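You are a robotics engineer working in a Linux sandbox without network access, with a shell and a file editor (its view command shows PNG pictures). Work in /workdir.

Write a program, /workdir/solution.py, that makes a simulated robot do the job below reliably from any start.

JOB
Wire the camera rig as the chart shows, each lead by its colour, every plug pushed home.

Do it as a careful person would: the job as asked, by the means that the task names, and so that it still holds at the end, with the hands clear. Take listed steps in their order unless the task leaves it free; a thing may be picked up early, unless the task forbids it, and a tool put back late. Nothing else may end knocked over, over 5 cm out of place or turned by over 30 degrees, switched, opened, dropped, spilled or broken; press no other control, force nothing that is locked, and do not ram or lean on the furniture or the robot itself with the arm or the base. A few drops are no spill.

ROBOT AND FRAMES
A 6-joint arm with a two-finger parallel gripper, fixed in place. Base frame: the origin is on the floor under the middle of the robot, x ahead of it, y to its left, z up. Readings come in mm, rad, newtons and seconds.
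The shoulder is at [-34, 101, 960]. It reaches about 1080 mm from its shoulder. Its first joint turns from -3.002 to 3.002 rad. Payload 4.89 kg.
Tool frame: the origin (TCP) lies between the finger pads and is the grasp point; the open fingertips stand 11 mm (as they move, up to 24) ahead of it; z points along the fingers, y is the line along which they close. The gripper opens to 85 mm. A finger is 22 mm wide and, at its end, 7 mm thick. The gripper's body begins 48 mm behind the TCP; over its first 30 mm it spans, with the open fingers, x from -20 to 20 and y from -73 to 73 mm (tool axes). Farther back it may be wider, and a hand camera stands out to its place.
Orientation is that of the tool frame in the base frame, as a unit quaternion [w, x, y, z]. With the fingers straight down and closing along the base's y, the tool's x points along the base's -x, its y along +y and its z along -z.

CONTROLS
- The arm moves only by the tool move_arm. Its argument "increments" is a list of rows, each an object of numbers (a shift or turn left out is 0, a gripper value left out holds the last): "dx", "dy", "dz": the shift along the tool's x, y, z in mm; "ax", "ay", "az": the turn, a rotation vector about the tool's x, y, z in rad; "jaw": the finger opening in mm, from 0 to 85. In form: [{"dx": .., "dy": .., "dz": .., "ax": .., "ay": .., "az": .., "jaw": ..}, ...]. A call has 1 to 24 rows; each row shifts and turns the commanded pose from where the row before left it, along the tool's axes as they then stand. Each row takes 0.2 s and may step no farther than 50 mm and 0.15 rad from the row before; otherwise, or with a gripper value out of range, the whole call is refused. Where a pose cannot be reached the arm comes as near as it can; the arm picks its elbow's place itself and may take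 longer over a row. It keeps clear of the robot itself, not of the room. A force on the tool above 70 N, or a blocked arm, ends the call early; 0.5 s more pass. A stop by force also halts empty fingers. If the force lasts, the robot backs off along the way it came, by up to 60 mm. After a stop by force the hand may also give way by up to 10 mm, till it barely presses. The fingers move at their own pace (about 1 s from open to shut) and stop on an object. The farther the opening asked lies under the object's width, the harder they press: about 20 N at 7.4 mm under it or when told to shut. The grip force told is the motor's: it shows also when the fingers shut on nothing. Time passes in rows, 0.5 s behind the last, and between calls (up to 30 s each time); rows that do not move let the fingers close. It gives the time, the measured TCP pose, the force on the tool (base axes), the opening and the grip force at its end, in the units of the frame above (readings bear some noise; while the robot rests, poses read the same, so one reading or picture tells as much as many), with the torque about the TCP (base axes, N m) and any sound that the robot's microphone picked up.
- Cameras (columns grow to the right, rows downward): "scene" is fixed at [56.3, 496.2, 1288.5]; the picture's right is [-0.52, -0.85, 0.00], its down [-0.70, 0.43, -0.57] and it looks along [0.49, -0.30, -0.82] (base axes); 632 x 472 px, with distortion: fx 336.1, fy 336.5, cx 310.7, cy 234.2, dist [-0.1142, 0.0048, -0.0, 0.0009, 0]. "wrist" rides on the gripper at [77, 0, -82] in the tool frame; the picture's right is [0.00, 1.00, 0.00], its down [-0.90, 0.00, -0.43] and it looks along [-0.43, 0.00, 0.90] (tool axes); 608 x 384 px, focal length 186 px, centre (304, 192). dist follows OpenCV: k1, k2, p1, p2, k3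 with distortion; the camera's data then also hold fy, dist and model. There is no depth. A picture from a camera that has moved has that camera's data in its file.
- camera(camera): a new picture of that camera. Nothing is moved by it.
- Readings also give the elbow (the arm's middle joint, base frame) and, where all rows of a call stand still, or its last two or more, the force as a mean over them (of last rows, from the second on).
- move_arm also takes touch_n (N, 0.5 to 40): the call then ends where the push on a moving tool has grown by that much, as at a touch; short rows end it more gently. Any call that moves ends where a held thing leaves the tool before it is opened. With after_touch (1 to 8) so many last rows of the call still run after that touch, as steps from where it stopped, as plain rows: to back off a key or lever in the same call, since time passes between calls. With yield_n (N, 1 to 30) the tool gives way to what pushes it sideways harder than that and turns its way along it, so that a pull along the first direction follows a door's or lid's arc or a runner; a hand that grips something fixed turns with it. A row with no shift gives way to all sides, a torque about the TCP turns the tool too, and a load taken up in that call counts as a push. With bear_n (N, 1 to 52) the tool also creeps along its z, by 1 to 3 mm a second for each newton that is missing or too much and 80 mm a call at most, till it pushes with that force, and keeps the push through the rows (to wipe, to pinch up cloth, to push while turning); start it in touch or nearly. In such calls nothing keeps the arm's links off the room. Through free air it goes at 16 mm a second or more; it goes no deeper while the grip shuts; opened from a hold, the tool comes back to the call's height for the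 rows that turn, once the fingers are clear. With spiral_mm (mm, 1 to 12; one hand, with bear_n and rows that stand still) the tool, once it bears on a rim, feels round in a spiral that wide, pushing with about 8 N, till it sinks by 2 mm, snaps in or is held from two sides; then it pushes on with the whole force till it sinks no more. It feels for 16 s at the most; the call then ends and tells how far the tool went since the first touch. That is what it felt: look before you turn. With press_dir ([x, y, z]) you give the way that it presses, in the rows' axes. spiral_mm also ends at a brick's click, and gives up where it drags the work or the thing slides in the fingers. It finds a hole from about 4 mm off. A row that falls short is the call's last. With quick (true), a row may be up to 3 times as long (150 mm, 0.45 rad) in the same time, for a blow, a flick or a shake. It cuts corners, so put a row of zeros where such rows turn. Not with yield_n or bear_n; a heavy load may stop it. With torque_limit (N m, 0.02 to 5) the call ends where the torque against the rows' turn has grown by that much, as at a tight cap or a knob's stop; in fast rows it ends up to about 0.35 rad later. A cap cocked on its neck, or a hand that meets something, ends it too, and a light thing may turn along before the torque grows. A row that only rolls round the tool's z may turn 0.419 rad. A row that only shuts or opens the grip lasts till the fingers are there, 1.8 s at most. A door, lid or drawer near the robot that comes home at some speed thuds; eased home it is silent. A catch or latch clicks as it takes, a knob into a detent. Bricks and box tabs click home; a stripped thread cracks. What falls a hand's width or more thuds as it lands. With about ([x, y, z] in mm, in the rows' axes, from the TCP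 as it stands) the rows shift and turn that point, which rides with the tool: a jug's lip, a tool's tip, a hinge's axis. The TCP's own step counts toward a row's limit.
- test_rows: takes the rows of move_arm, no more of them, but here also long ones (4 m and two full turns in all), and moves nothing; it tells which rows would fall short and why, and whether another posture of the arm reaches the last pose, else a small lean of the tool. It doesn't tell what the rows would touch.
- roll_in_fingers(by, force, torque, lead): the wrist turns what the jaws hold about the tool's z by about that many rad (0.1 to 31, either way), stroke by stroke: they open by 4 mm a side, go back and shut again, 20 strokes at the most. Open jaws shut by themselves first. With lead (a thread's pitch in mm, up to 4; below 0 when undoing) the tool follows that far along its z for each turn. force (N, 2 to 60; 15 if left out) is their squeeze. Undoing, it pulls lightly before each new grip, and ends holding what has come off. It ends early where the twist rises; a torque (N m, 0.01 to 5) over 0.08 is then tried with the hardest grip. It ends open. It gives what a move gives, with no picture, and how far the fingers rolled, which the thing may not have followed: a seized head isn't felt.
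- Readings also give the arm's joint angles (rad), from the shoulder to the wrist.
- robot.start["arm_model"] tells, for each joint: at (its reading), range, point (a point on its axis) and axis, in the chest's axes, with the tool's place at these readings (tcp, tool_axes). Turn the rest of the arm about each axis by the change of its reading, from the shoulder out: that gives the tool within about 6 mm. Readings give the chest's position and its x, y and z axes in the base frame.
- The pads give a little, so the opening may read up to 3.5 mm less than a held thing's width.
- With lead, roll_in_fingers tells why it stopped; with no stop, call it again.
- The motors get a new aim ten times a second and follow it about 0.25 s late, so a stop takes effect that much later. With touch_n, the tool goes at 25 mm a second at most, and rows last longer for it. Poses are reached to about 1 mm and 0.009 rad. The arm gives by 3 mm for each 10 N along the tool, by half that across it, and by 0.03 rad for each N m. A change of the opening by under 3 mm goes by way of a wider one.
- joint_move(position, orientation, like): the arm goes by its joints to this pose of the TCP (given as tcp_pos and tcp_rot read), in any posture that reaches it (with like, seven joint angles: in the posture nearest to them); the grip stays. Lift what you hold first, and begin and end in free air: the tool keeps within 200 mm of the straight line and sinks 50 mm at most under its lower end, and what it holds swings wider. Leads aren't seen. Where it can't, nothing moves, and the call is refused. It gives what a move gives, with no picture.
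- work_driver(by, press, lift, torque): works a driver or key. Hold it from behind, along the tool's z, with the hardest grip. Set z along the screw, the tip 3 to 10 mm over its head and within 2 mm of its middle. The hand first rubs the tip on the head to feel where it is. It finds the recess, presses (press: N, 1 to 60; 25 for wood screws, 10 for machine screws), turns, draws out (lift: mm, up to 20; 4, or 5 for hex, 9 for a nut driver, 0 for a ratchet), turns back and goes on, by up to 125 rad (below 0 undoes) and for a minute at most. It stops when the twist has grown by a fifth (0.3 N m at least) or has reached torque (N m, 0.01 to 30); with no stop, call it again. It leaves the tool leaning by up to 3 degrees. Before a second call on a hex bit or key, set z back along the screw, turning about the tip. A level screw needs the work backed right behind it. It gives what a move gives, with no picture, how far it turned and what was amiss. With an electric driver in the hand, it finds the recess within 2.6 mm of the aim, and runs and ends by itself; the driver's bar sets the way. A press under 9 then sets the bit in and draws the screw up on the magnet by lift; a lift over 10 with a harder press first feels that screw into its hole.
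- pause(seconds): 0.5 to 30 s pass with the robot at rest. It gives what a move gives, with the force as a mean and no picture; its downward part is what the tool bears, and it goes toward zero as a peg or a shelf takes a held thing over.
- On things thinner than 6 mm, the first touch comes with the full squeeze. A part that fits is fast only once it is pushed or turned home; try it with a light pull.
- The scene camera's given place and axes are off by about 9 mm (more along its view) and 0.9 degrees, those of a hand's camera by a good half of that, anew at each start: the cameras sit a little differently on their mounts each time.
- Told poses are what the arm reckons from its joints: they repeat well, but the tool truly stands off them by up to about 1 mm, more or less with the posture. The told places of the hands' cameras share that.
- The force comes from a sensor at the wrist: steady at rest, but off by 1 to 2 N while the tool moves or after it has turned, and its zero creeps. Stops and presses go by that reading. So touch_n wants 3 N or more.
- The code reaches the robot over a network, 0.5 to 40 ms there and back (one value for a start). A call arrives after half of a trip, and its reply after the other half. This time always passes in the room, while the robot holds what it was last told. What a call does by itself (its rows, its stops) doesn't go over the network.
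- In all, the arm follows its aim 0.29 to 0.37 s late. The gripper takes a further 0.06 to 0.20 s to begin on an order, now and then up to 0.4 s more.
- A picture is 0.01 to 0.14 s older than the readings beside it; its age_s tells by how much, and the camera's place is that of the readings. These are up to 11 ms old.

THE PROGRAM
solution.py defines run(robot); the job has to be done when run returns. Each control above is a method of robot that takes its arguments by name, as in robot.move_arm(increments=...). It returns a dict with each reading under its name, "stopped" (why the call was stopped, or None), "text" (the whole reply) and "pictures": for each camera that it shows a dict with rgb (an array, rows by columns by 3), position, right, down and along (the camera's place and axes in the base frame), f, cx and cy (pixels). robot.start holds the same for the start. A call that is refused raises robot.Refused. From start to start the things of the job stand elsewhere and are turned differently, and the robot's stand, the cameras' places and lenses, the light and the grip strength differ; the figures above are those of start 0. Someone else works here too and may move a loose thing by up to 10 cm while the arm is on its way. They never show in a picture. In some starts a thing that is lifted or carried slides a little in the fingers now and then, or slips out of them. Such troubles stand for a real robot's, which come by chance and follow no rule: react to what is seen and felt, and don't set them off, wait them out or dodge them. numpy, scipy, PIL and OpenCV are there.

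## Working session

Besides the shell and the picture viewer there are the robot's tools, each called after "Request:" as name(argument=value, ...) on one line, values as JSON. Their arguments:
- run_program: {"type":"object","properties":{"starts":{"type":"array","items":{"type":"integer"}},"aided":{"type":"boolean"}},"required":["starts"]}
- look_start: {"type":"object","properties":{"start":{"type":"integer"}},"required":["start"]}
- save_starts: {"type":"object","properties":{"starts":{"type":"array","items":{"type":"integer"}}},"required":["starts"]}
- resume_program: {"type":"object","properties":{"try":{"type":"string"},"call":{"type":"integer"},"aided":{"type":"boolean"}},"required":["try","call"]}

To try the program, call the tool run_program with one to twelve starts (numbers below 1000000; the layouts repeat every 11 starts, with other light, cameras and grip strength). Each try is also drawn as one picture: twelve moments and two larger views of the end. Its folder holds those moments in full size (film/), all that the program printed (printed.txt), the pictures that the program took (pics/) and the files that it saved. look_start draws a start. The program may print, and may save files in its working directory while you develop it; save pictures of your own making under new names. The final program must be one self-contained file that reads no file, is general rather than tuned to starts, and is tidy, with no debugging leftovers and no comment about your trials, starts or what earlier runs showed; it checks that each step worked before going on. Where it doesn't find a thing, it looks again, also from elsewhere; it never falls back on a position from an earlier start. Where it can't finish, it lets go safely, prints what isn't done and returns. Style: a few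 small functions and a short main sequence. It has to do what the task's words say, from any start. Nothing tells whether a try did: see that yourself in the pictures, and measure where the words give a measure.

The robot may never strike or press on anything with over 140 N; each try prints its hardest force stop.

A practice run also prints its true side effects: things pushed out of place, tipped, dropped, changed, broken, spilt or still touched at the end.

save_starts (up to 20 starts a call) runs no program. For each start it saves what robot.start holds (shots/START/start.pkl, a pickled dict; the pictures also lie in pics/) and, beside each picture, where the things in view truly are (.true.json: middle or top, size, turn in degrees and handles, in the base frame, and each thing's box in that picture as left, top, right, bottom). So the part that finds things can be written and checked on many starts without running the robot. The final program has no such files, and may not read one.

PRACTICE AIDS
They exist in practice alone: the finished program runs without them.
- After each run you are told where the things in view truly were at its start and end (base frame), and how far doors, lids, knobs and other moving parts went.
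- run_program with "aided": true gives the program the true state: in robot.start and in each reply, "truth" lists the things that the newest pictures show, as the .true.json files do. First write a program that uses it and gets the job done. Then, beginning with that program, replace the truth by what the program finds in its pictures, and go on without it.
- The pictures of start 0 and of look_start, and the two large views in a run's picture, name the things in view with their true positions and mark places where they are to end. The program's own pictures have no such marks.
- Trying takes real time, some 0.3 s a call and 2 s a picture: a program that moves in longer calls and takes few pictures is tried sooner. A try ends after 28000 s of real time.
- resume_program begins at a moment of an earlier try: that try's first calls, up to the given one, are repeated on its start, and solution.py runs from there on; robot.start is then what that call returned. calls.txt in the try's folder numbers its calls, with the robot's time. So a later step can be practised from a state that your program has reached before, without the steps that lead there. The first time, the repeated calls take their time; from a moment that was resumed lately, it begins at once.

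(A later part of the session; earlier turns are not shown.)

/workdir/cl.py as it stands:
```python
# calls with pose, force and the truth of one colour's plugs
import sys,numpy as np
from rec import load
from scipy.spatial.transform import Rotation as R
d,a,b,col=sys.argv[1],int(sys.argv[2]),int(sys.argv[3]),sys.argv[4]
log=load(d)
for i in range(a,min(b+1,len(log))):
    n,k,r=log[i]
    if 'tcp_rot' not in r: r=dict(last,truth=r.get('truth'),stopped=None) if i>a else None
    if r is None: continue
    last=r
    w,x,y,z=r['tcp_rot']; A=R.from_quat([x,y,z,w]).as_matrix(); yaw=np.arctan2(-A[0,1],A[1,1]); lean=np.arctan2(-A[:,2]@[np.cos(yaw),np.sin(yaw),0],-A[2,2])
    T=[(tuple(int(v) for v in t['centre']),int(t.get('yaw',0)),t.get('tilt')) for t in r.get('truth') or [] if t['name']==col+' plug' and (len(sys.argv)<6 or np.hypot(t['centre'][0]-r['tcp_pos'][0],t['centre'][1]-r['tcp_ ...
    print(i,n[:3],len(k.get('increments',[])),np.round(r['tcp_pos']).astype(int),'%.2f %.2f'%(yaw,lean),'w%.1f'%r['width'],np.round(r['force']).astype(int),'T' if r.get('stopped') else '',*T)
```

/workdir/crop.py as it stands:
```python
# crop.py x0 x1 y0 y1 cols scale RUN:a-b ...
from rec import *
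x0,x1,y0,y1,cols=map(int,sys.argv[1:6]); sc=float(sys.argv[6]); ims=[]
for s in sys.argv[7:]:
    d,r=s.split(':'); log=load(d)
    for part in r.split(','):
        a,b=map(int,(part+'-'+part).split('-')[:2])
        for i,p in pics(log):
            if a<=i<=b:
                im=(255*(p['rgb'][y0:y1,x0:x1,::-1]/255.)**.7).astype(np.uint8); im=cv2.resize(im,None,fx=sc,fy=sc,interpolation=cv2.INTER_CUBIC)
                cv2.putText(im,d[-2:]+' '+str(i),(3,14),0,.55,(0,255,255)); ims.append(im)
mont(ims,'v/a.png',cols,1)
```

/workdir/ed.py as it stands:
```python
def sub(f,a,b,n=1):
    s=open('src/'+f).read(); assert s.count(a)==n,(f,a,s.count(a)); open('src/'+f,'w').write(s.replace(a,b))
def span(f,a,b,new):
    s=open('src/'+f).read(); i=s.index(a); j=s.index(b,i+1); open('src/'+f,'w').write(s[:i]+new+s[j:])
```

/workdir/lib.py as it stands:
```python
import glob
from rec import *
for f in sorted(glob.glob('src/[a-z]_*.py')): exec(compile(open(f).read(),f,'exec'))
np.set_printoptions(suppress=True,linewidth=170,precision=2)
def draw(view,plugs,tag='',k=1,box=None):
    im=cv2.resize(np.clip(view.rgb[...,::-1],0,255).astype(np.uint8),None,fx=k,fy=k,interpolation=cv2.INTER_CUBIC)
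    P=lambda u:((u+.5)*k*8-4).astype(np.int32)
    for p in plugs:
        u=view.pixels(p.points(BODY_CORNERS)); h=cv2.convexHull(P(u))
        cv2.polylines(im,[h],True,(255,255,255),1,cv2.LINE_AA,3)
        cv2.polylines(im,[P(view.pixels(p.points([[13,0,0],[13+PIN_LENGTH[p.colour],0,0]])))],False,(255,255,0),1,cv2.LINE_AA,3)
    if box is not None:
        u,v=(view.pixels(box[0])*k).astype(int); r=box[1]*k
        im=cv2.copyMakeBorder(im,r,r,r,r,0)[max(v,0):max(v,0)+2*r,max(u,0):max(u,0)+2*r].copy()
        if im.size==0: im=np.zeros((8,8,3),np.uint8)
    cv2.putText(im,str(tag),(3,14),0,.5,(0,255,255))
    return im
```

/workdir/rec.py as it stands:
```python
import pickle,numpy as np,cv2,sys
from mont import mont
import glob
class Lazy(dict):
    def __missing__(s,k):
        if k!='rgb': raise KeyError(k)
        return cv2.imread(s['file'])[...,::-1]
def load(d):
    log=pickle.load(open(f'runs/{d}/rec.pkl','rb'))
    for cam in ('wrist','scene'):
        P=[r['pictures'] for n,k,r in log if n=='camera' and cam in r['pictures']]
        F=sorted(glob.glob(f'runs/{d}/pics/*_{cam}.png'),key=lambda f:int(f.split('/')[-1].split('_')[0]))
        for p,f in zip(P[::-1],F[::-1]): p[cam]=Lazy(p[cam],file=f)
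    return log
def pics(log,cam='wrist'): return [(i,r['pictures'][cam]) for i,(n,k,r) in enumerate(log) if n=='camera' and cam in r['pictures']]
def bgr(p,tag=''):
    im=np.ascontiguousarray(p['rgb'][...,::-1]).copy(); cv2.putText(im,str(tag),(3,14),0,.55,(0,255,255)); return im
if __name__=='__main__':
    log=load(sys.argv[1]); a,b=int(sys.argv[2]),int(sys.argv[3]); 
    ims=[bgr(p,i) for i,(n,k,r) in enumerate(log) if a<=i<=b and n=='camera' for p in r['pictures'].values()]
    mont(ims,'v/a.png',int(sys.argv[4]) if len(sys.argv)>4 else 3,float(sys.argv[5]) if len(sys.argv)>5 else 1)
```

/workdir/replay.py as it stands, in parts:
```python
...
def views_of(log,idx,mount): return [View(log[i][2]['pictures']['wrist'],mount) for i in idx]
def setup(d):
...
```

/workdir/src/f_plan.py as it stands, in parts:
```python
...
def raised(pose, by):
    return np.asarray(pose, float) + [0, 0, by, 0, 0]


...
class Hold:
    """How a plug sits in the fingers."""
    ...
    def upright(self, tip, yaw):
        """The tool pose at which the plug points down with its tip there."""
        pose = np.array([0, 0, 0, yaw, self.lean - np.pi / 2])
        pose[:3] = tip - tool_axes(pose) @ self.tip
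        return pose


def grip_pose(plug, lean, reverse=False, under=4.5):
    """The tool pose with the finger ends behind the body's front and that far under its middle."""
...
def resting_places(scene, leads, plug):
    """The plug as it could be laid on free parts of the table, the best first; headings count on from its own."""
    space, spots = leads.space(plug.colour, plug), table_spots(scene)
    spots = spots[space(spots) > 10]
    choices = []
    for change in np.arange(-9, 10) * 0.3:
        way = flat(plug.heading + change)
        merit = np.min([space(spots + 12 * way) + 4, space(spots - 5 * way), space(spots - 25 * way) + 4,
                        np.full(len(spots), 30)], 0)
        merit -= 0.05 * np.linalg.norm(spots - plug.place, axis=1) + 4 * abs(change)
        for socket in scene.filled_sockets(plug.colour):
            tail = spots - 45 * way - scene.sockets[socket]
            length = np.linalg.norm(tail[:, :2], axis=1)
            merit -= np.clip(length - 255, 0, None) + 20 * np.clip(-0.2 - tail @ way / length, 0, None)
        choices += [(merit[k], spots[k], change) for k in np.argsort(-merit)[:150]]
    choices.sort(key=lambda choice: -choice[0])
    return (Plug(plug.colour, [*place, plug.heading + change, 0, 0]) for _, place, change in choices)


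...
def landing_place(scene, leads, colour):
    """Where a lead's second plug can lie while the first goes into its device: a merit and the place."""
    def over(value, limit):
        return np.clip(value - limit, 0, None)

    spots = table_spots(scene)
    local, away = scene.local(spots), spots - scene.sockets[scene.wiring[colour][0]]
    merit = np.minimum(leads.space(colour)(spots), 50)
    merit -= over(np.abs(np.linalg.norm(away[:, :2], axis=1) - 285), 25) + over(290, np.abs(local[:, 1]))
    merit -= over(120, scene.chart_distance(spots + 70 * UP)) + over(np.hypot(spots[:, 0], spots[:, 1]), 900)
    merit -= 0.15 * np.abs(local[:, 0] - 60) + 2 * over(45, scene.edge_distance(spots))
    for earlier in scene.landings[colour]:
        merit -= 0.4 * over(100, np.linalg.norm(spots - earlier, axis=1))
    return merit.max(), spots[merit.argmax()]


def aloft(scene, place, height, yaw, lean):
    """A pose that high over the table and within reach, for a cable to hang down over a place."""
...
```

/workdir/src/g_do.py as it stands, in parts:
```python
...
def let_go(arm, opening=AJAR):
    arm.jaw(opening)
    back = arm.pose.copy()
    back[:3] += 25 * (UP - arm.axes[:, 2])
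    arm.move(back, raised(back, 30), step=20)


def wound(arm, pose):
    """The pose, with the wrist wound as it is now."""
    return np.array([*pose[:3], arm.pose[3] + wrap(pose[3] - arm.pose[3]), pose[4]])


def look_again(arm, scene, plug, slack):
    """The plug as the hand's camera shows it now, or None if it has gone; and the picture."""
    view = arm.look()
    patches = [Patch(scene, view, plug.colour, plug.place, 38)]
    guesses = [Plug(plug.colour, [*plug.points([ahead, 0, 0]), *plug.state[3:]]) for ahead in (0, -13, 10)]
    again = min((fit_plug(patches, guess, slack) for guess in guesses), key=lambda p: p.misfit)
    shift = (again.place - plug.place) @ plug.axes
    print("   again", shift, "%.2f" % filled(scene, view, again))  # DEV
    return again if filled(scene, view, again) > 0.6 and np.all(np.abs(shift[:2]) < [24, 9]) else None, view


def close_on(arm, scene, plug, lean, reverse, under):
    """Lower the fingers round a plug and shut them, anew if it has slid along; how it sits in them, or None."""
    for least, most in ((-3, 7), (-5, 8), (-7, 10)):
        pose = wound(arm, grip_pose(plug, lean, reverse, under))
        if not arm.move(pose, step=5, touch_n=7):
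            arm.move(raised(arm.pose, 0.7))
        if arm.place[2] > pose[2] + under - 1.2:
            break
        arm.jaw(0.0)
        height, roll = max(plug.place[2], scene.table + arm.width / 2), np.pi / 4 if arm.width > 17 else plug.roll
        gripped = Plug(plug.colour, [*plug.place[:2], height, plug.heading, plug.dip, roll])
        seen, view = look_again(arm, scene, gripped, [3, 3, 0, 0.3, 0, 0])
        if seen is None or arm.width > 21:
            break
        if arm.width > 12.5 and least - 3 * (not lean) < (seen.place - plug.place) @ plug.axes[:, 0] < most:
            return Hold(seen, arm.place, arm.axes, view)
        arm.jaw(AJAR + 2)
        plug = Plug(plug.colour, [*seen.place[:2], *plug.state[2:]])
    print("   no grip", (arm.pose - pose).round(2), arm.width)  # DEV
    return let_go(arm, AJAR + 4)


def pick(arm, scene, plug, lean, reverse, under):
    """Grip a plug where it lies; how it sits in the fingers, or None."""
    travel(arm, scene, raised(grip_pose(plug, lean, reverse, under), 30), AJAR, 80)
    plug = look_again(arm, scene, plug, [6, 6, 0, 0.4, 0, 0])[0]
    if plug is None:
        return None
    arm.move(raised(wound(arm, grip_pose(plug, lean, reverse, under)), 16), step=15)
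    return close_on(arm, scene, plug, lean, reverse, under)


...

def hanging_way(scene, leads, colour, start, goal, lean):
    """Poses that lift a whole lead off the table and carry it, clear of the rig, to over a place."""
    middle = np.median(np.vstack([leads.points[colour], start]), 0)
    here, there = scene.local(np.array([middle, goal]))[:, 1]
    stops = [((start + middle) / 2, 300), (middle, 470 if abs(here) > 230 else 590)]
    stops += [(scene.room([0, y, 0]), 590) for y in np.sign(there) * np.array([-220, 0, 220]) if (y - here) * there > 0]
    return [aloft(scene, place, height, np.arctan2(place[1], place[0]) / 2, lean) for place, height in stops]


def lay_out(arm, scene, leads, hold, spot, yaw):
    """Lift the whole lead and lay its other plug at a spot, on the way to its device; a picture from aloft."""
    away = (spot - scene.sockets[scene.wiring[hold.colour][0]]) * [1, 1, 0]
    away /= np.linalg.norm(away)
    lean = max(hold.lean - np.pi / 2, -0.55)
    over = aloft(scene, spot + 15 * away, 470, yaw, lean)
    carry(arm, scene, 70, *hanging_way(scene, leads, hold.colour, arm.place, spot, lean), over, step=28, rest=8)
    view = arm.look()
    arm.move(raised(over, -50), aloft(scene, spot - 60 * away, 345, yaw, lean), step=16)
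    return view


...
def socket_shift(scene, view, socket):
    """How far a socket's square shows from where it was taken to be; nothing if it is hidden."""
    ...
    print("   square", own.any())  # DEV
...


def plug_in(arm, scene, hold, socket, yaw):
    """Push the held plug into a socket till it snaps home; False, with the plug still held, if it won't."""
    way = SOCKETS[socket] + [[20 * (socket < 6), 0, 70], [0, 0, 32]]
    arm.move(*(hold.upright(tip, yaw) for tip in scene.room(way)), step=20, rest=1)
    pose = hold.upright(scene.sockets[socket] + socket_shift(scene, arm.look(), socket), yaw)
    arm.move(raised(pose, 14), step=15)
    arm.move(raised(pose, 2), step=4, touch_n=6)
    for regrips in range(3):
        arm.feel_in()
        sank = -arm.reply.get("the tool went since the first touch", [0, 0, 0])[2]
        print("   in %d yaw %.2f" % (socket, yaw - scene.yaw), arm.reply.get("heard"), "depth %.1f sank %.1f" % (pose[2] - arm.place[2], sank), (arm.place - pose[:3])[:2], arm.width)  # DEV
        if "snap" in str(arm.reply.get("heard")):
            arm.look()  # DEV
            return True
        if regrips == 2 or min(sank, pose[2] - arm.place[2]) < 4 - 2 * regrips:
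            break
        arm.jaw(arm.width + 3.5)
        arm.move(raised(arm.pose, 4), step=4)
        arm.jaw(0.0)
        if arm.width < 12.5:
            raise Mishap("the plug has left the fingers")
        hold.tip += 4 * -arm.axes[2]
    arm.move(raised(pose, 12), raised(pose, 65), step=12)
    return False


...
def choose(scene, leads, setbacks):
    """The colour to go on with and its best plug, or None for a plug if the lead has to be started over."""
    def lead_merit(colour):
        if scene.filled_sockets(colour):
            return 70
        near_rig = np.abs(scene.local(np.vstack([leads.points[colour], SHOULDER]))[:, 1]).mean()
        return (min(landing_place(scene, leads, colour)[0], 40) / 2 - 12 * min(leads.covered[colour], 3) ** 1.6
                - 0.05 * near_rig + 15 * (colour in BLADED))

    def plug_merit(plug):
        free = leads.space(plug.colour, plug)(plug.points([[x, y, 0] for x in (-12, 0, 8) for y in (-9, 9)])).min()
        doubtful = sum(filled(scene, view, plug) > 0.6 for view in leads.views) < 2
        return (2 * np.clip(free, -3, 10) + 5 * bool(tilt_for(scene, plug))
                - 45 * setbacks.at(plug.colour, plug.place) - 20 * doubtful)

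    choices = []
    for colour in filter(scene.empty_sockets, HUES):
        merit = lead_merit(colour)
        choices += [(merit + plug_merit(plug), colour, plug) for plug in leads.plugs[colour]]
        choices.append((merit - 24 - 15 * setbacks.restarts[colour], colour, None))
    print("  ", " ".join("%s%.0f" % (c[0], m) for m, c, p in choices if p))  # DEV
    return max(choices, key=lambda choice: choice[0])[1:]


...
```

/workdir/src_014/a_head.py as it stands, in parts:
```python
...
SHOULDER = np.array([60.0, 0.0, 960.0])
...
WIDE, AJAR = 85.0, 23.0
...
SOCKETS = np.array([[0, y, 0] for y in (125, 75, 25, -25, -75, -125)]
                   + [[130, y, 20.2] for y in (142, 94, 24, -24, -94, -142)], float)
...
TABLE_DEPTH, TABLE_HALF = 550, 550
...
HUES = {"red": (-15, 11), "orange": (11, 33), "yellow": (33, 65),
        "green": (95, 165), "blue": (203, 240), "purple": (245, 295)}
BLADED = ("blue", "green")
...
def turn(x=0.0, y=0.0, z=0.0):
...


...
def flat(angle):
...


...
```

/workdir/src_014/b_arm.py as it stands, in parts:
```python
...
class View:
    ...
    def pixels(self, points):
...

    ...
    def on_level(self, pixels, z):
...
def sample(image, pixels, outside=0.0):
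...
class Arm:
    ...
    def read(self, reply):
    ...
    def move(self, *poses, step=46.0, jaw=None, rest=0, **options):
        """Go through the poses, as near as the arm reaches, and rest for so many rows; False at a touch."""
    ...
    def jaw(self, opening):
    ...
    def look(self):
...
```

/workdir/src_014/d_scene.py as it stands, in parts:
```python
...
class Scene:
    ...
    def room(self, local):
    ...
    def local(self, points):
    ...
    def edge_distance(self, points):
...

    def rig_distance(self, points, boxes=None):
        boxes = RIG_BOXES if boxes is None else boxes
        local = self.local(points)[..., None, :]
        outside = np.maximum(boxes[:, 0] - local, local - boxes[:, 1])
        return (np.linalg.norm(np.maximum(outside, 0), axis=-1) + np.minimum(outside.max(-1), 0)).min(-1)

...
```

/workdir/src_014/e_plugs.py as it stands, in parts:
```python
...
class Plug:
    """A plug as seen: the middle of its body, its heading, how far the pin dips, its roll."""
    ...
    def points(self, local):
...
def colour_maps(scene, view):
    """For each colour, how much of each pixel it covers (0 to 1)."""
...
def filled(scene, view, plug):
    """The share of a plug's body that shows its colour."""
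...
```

View /workdir/v/a.png

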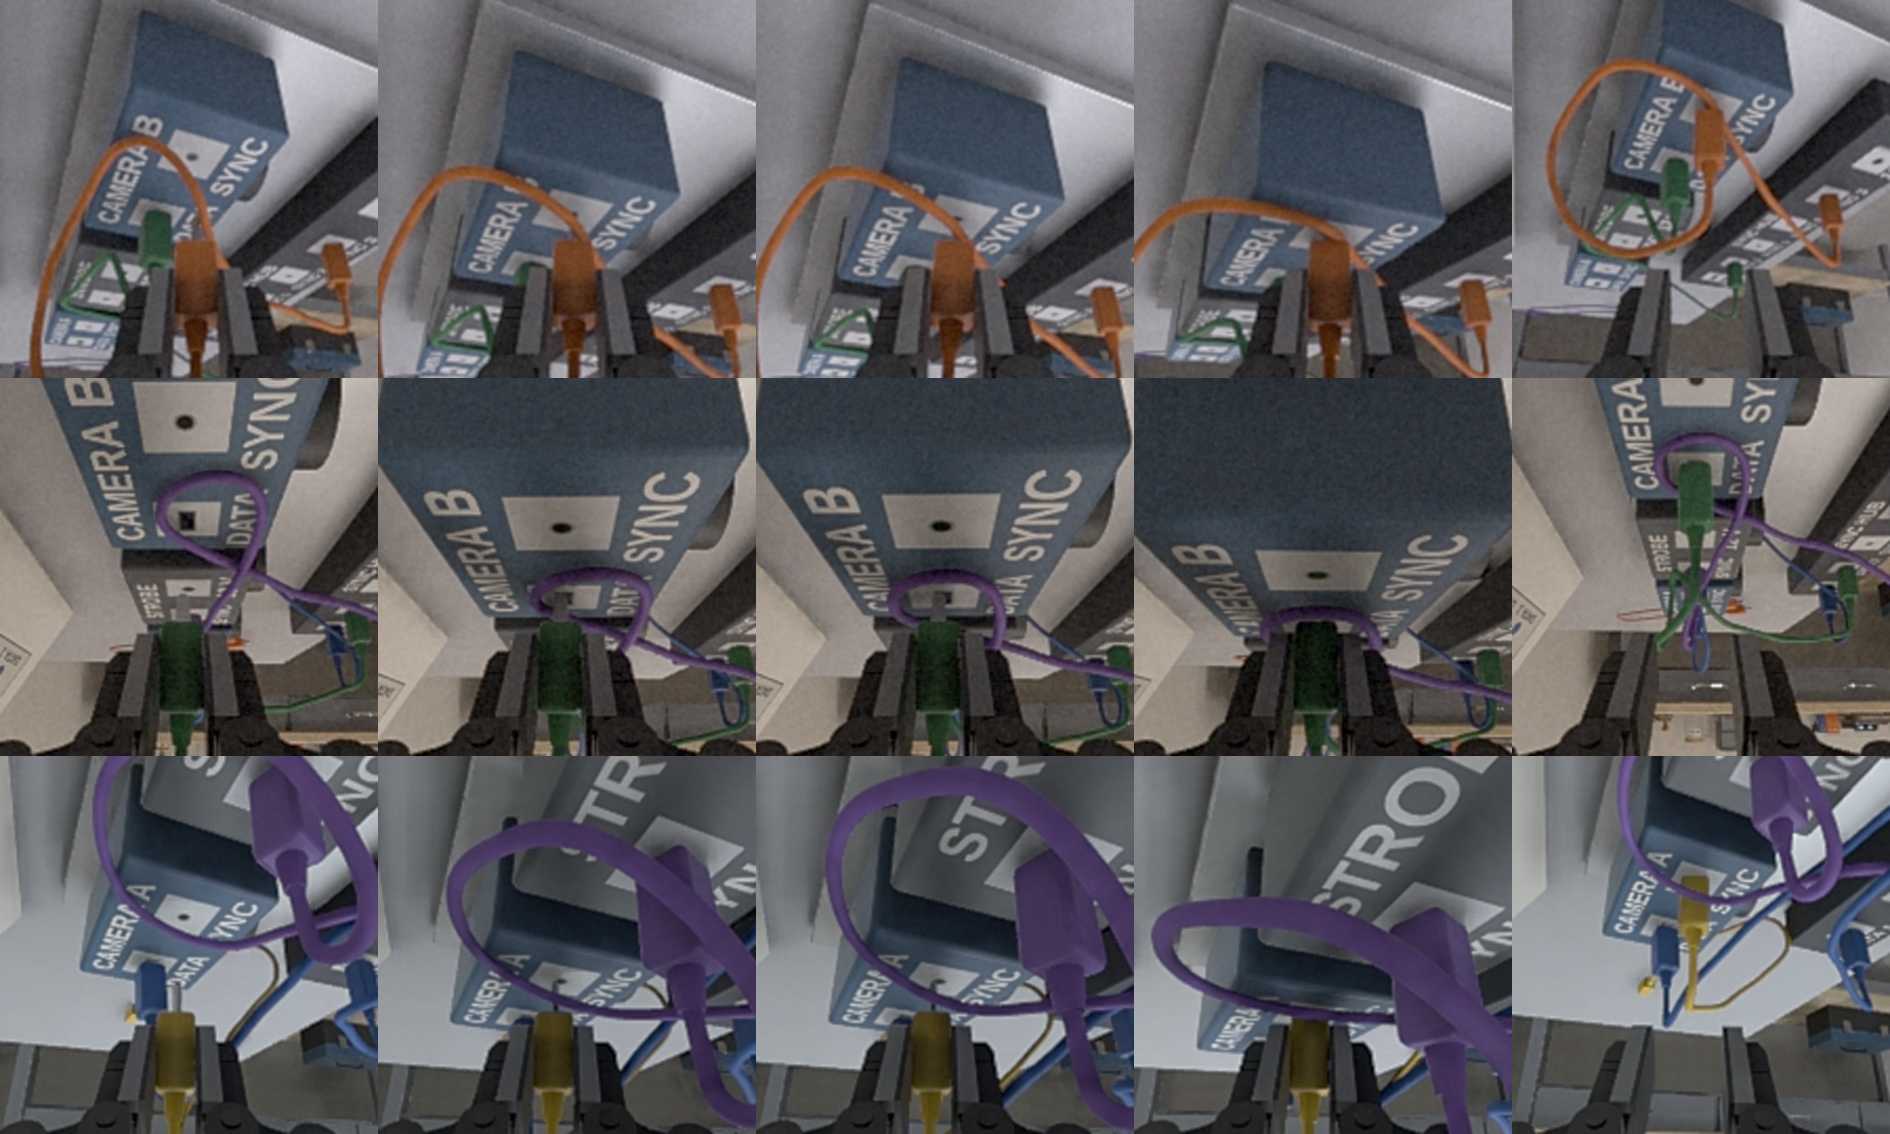

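```bash
cd /workdir && python cl.py 015_start22 424 436 orange 70; python crop.py 154 454 60 300 5 1.3 015_start22:425-436,447-458,495-500,511-516 015_start27:228-240
```

```text
424 mov 17 [636 471 841] 0.71 -0.00 w22.7 [ 4 -3  0]  ((572, 494, 747), 8, 90)
425 cam 0 [636 471 841] 0.71 -0.00 w22.7 [ 4 -3  0]  ((572, 494, 747), 8, 90)
426 mov 9 [602 569 802] 0.36 -0.00 w22.7 [ 2 -3  1]  ((558, 518, 747), -147, 90)
427 cam 0 [602 569 802] 0.36 -0.00 w22.7 [ 2 -3  1]  ((558, 518, 747), -147, 90)
428 mov 5 [578 495 796] 0.35 -0.00 w22.7 [ 2 -3  1]  ((572, 494, 747), 8, 90) ((558, 518, 747), -147, 90)
429 cam 0 [578 495 796] 0.35 -0.00 w22.7 [ 2 -3  1]  ((572, 494, 747), 8, 90) ((558, 518, 747), -147, 90)
430 mov 1 [578 496 781] 0.35 -0.00 w22.7 [ 3 -2  1]  ((572, 494, 747), 8, 90) ((558, 518, 747), -147, 90)
431 mov 4 [577 496 772] 0.35 -0.00 w22.7 [0 0 1] T ((572, 494, 747), 6, 90) ((558, 518, 747), 104, 90)
432 mov 1 [577 496 772] 0.35 -0.00 w22.7 [0 0 0]  ((572, 494, 747), 6, 90) ((558, 518, 747), 95, 90)
433 mov 1 [577 496 772] 0.35 -0.00 w26.7 [0 0 0]  ((572, 494, 747), 6, 90) ((558, 518, 747), -143, 90)
434 mov 5 [576 496 852] 0.35 -0.00 w26.7 [0 0 0]  ((572, 494, 747), 6, 90) ((558, 518, 747), 128, 90)
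435 mov 8 [615 562 969] 0.00 0.15 w22.7 [-2 -1  0] 
436 mov 2 [615 562 969] 0.00 0.15 w85.3 [-2  0  0] 
```

View /workdir/v/a.png

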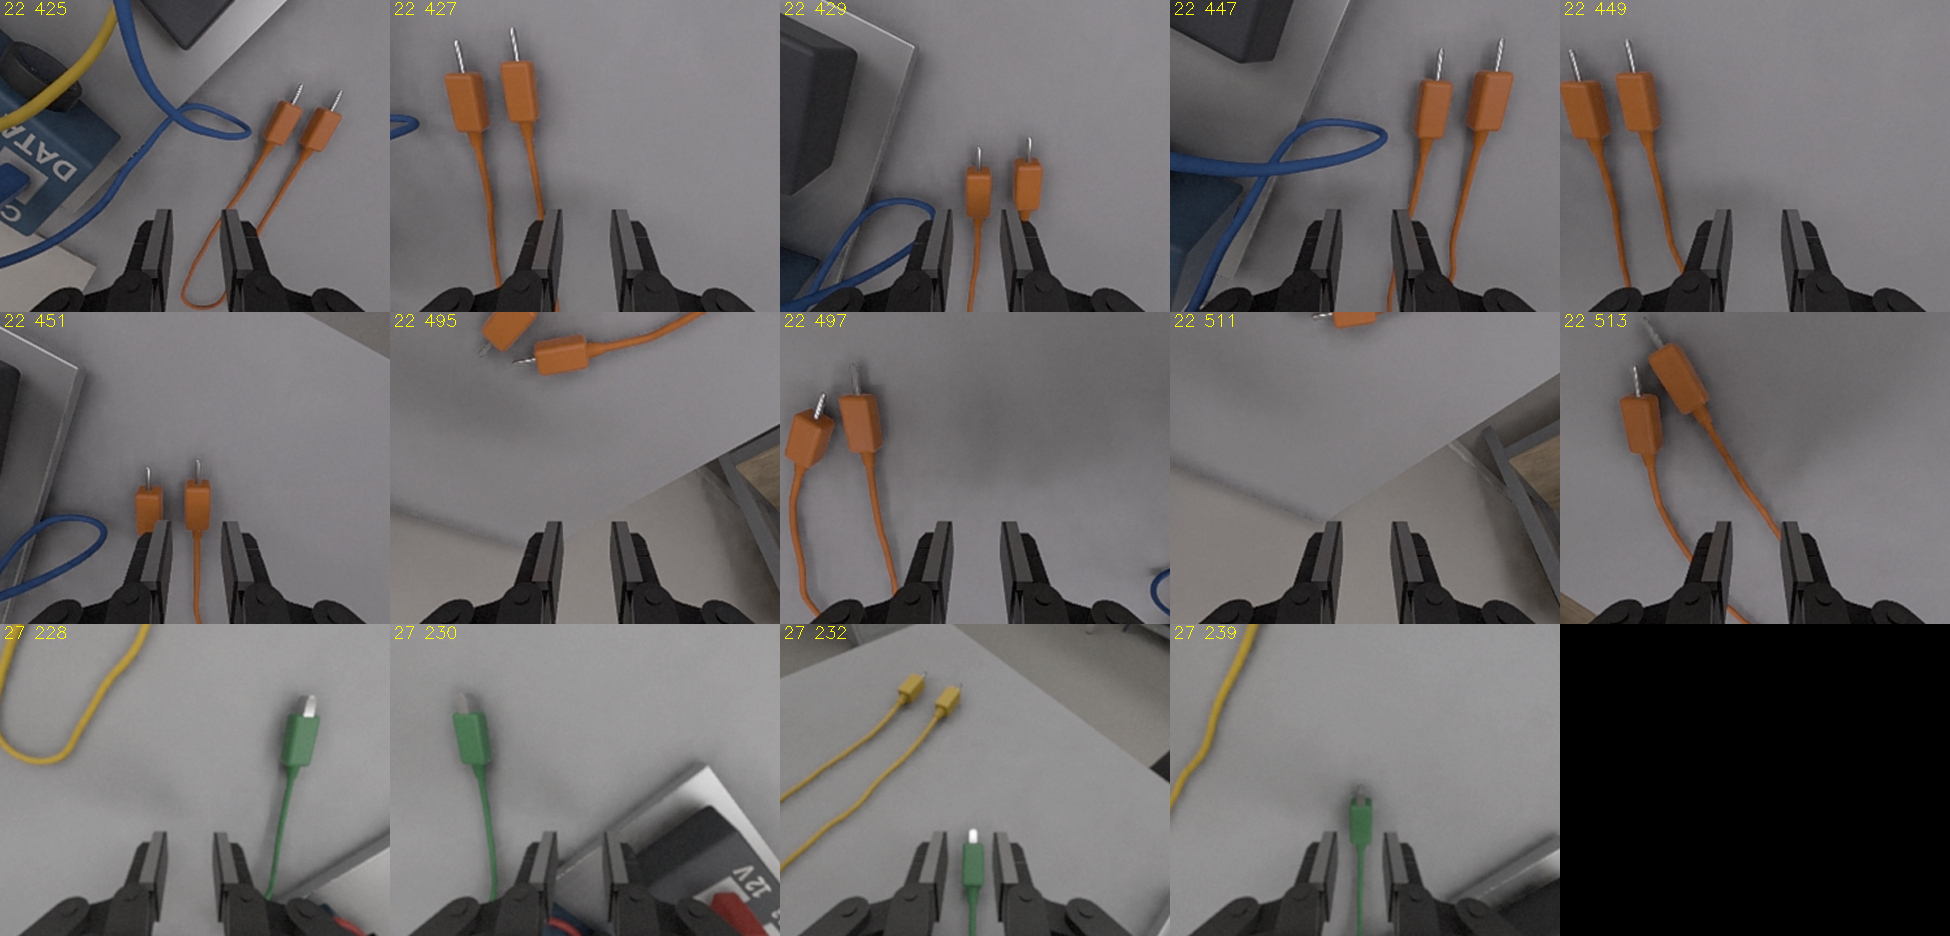

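```bash
cd /workdir && cp -r src src_015 && cat > t19.py <<'E'
from replay import *
def overhung(scene, views, plug):
    spots = plug.place + np.mgrid[-30:12:1.5, -15:16:1.5, 8:45:1.5].reshape(3, -1).T @ turn(z=plug.heading).T
    return max(np.sum(np.min([sample(colour_maps(scene, view)[colour], view.pixels(spots)) for view in views], 0) > 0.6)
               for colour in HUES if colour != plug.colour)
for d in sys.argv[1:]:
    try: log,P,steps,mount,scene=setup(d)
    except Exception as e: print(d,e); continue
    t=open(f'runs/{d}/log.txt').read(); out=[]
    for st in re.split(r'\n(?=\[\d+\])',t)[1:]:
        i=int(re.match(r'\[(\d+)\]',st)[1]); m=re.search(r'seen (\w+) \[(.*?)\] m\S+ (\S+)',st)
        if not m or float(m[3])<.6: continue
        x=np.array(m[2].split(),float); x[3:]=np.radians(x[3:])
        v=views_of(log,[p for p in P if p>=i][:2],mount)
        out.append('%d:%d'%(i,overhung(scene,v,Plug(m[1],x))))
    print(d,len(out),*[o for o in out if not o.endswith(':0')])
E
python t19.py 015_start22 015_start24 015_start25 015_start27 015_start28 015_start31 014_start13 014_start14 014_start16 014_start17 014_start19 014_start20
```

```text
015_start22 17 72:51 332:80
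015_start24 13 384:8
015_start25 22 246:34 411:160 453:197 590:187 648:200 716:179 774:211 842:98 898:398 937:204
015_start27 13 441:16
015_start28 14 314:15
015_start31 12
014_start13 19 227:23
014_start14 12 86:32 169:12
014_start16 17 68:229 189:226
014_start17 15 192:24 478:78
014_start19 25 142:231 403:10
014_start20 12 68:6
```

```bash
cd /workdir && python - <<'E'
s=open('t19.py').read()
a=s.index('def overhung'); b=s.index('for d in')
s=s[:a]+'''def overhung(scene, views, plug):
    spots = plug.place + np.mgrid[-25:12:1.5, -15:16:1.5, 8:45:1.5].reshape(3, -1).T @ turn(z=plug.heading).T
    count = 0
    for colour in set(HUES) - {plug.colour}:
        covers = [colour_maps(scene, view)[colour] for view in views]
        seen = [(sample(covers[k], views[k].pixels(spots)) > 0.6)
                & (sample(cv2.dilate(covers[1 - k], np.ones((9, 9))),
                          views[1 - k].pixels(views[k].on_level(views[k].pixels(spots), scene.table + 4))) < 0.5) for k in (0, 1)]
        count += np.sum(seen[0] & seen[1])
    return count
'''+s[b:]
open('t19.py','w').write(s)
E
python t19.py 015_start22 015_start24 015_start25 015_start27 015_start28 015_start31 014_start13 014_start14 014_start16 014_start17 014_start19 014_start20;  python crop.py 104 504 0 300 4 1.2 015_start22:73-77,333-337 015_start27:442-445 015_start28:315-319 014_start16:69-73,190-194 014_start19:143-147 014_start17:479-483
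```

```text
015_start22 17
015_start24 13
015_start25 22 411:166 453:131 590:183 648:152 716:192 774:180 842:101 898:523 937:199
015_start27 13
015_start28 14
015_start31 12
014_start13 19
014_start14 12
014_start16 17 68:66
014_start17 15
014_start19 25
014_start20 12
```

View /workdir/v/a.png

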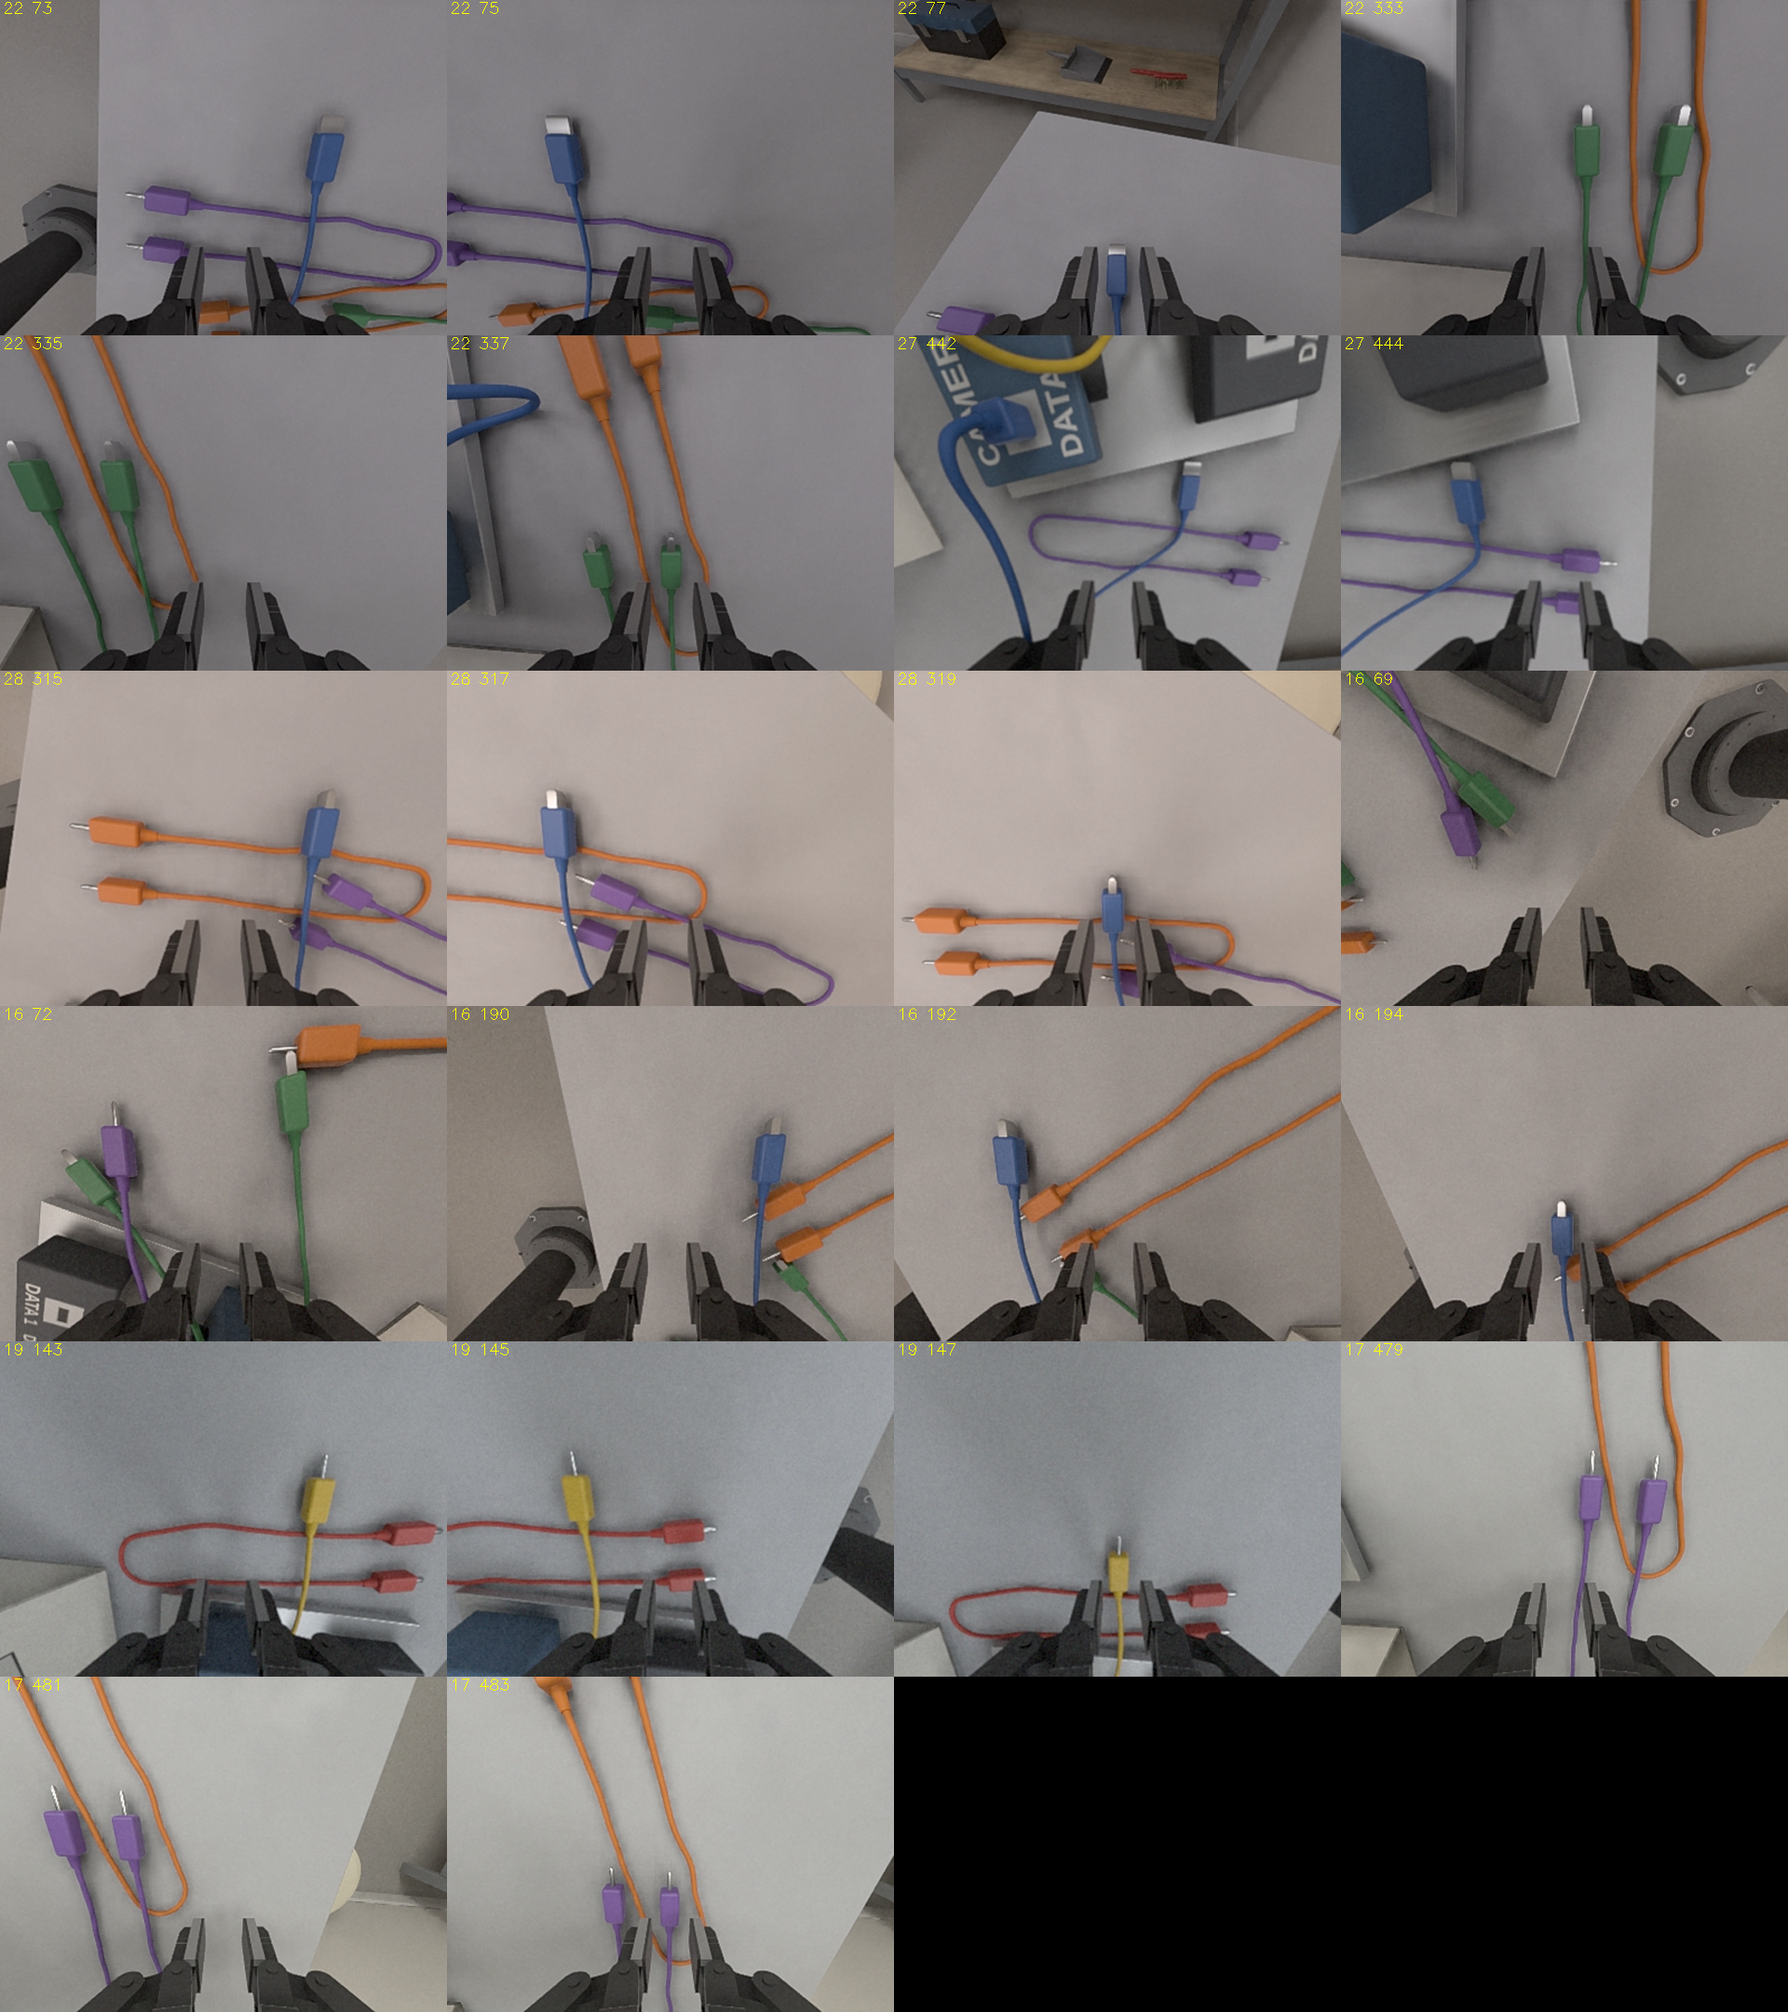

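```bash
cd /workdir && sed -i 's/8:45:1.5/12:85:2/; s/-25:12:1.5, -15:16:1.5/-30:12:2, -14:15:2/' t19.py && python t19.py 015_start22 015_start24 015_start25 015_start27 015_start28 015_start31 014_start13 014_start14 014_start16 014_start17 014_start19 014_start20
```

```text
015_start22 17 292:5
015_start24 13 79:1 384:1
015_start25 22 411:147 453:56 590:175 648:61 716:155 774:73 842:44 898:258 937:71
015_start27 13 72:1
015_start28 14
015_start31 12
014_start13 19
014_start14 12
014_start16 17 68:24
014_start17 15
014_start19 25 77:1 142:1 248:9
014_start20 12
```

```bash
cd /workdir && grep -h "again" runs/01[45]_*/log.txt | awk '{print $NF}' | sort | uniq -c; grep -h "seen" runs/01[45]_*/log.txt | awk '{print $NF}' | sort | uniq -c;  grep -H "again" runs/01[45]_*/log.txt | awk '$NF<0.81 && $NF>0.55' | cut -c1-100
```

```text
      1 0.60
      2 0.67
      1 0.80
      5 0.87
      4 0.93
    557 1.00
      4 0.00
      2 0.13
      1 0.53
      1 0.60
      3 0.67
      1 0.73
      2 0.80
      2 0.93
    195 1.00
runs/015_start25/log.txt:   again [-11.8  -0.1   0. ] 0.80
runs/015_start25/log.txt:   again [ 0.7 -0.6  0. ] 0.67
runs/015_start25/log.txt:   again [0.8 1.  0. ] 0.60
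runs/015_start25/log.txt:   again [ 0.2 -2.1  0. ] 0.67
```

```bash
cd /workdir && python - <<'E'
from ed import *
sub('g_do.py','''    """The plug as the hand's camera shows it now, or None if it has gone; and the picture."""''','''    """The plug as the hand's camera shows it now, or None if it is gone or partly hidden; and the picture."""''')
sub('g_do.py','filled(scene, view, again) > 0.6 and','filled(scene, view, again) > 0.75 and')
span('g_do.py','def close_on(','def pick(','''def close_on(arm, scene, plug, lean, reverse, under):
    """Lower the fingers round a plug and shut them, anew if it has slid along; how it sits in them, or None."""
    for least, most in ((-3, 7), (-4.5, 8), (-4.5, 10)):
        pose = wound(arm, grip_pose(plug, lean, reverse, under))
        if not arm.move(raised(pose, 2), pose, step=5, touch_n=7):
            arm.move(raised(arm.pose, 0.7))
        if arm.place[2] > pose[2] + under - 1.2:
            if arm.width < 20:
                break
            arm.jaw(18.5)
            continue
        arm.jaw(0.0)
        height, roll = max(plug.place[2], scene.table + arm.width / 2), np.pi / 4 if arm.width > 17 else plug.roll
        gripped = Plug(plug.colour, [*plug.place[:2], height, plug.heading, plug.dip, roll])
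        seen, view = look_again(arm, scene, gripped, [3, 3, 0, 0.3, 0, 0])
        if seen is None or arm.width > 21:
            break
        ahead = (seen.place - plug.place - arm.place + pose[:3]) @ flat(plug.heading)
        if arm.width > 12.5 and least - 3 * (not lean) < ahead < most:
            return Hold(seen, arm.place, arm.axes, view)
        arm.jaw(AJAR + 2)
        plug = Plug(plug.colour, [*seen.place[:2], *plug.state[2:]])
    print("   no grip", (arm.pose - pose).round(2), arm.width)  # DEV
    return let_go(arm, AJAR + 4)


''')
span('g_do.py','def hanging_way(','def lay_out(','''def hanging_way(scene, leads, colour, start, goal, lean):
    """Poses that lift a whole lead and carry it, clear of the rig and well inside the table's edges, to over a place."""
    middle = np.median(np.vstack([leads.points[colour], start]), 0)
    here, there = scene.local(np.array([middle, goal]))[:, 1]
    stops = [(start, 190), ((start + middle) / 2, 300), (middle, 470 if abs(here) > 230 else 590)]
    stops += [(scene.room([60, y, 0]), 590) for y in np.sign(there) * np.array([-220, 0, 220]) if (y - here) * there > 0]
    return [aloft(scene, scene.inside(place), height, np.arctan2(place[1], place[0]) / 2, lean * min(1, height / 300))
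            for place, height in stops]


''')
sub('d_scene.py','''    def rig_distance(self''','''    def inside(self, point):
        """The nearest point that is well away from the table's front and sides."""
        side = TABLE_HALF - 140
        return np.clip(point, [self.front + 180, self.middle - side, -np.inf], [np.inf, self.middle + side, np.inf])

    def rig_distance(self''')
span('g_do.py','def plug_in(','    for regrips in range(3):','''def sweep_socket(arm, scene, pose):
    """Feel the top beside a socket and circle just over it to push cables aside; the pose with the pin at the hole."""
    ring = [np.array([*14 * flat(scene.yaw + angle), 0, 0]) for angle in np.arange(13) * np.pi / 6]
    arm.move(raised(pose + ring[0], 12), step=15)
    arm.move(raised(pose + ring[0], -4), step=3, touch_n=5)
    print("   top %.1f" % (arm.place[2] - pose[2]))  # DEV
    pose = raised(pose, min(arm.place[2] - pose[2], 6))
    arm.move(raised(arm.pose, 1.3))
    arm.move(*(raised(pose + offset, 1.3) for offset in ring), step=8, touch_n=9)
    arm.move(raised(pose, 1.5), step=8)
    return pose


def plug_in(arm, scene, hold, socket, yaw):
    """Push the held plug into a socket till it snaps home; False, with the plug still held, if it won't."""
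    way = SOCKETS[socket] + [[20 * (socket < 6), 0, 70], [0, 0, 32]]
    arm.move(*(hold.upright(tip, yaw) for tip in scene.room(way)), step=20, rest=1)
    pose = sweep_socket(arm, scene, hold.upright(scene.sockets[socket] + socket_shift(scene, arm.look(), socket), yaw))
''')
sub('g_do.py','''        near_rig = np.abs(scene.local(np.vstack([leads.points[colour], SHOULDER]))[:, 1]).mean()
        return (min(landing_place(scene, leads, colour)[0], 40) / 2 - 12 * min(leads.covered[colour], 3) ** 1.6
                - 0.05 * near_rig + 15 * (colour in BLADED))
''','''        from_rig = np.abs(scene.local(np.vstack([leads.points[colour], SHOULDER]))[:, 1]).mean()
        further_in = sum(0 < SOCKETS[k, 1] / SOCKETS[scene.wiring[colour][0], 1] < 1
                         for k in range(6, 12) if k not in scene.plugged)
        return (min(landing_place(scene, leads, colour)[0], 40) / 2 - 12 * min(leads.covered[colour], 3) ** 1.6
                - 0.03 * from_rig - 26 * further_in)
''')
sub('g_do.py','''    """The colour to go on with and its best plug, or None for a plug if the lead has to be started over."""''','''    """The colour to go on with and its best plug, or None for a plug if the lead has to be started over.

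    Leads on top come first, and those of the middle sockets, so that none has to pass under another's arch.
    """''')
sub('f_plan.py','''        merit -= 0.05 * np.linalg.norm(spots - plug.place, axis=1) + 4 * abs(change)
''','''        merit -= 0.05 * np.linalg.norm(spots - plug.place, axis=1) + 4 * abs(change)
        merit += 0.2 * np.minimum(scene.edge_distance(spots), 80)
''')
sub('f_plan.py','''+ 2 * over(45, scene.edge_distance(spots))''','''+ 0.01 * over(110, scene.edge_distance(spots)) ** 2''')
E
sh mk.sh; cat t17.py
```

```text
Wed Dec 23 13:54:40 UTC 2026
# entry yaws and landing places the plan would give, on the first survey of recorded runs
from replay import *
import builtins
for d in sys.argv[1:]:
    log,P,steps,mount,scene=setup(d)
    v=views_of(log,[i for i in P if i<steps[0]][-5:],mount); leads=Leads(scene,v)
    print(d,'hub',scene.origin.round(),'front',scene.front.round())
    print('  land',[(c[:2],round(landing_place(scene,leads,c)[0]),scene.local(landing_place(scene,leads,c)[1])[:2].round().tolist()) for c in HUES])
    for lean in (1.05,.8):
      for full in (0,1):
        o=[]
        for c in HUES:
            scene.plugged={k:1 for cc in HUES if cc!=c and full for k in scene.wiring[cc]}
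            p=Plug(c,[600,400,747,3.14,0,0]); g=grip_pose(p,lean); h=Hold(p,g[:3],tool_axes(g)); dv,hb=scene.wiring[c]; sd=np.sign(SOCKETS[dv,1])
            for e in ((False,True) if c in BLADED else (False,)):
                a=entry_yaw(scene,h,dv,e,sd*1.9); b=entry_yaw(scene,h,hb,e,sd*.15)
                o.append('%s %.1f(%d) %.1f(%d)'%(c[:2],a[0]-scene.yaw,a[1],b[0]-scene.yaw,b[1]))
        print('  ',lean,full,' | '.join(o))
    scene.plugged={}
```

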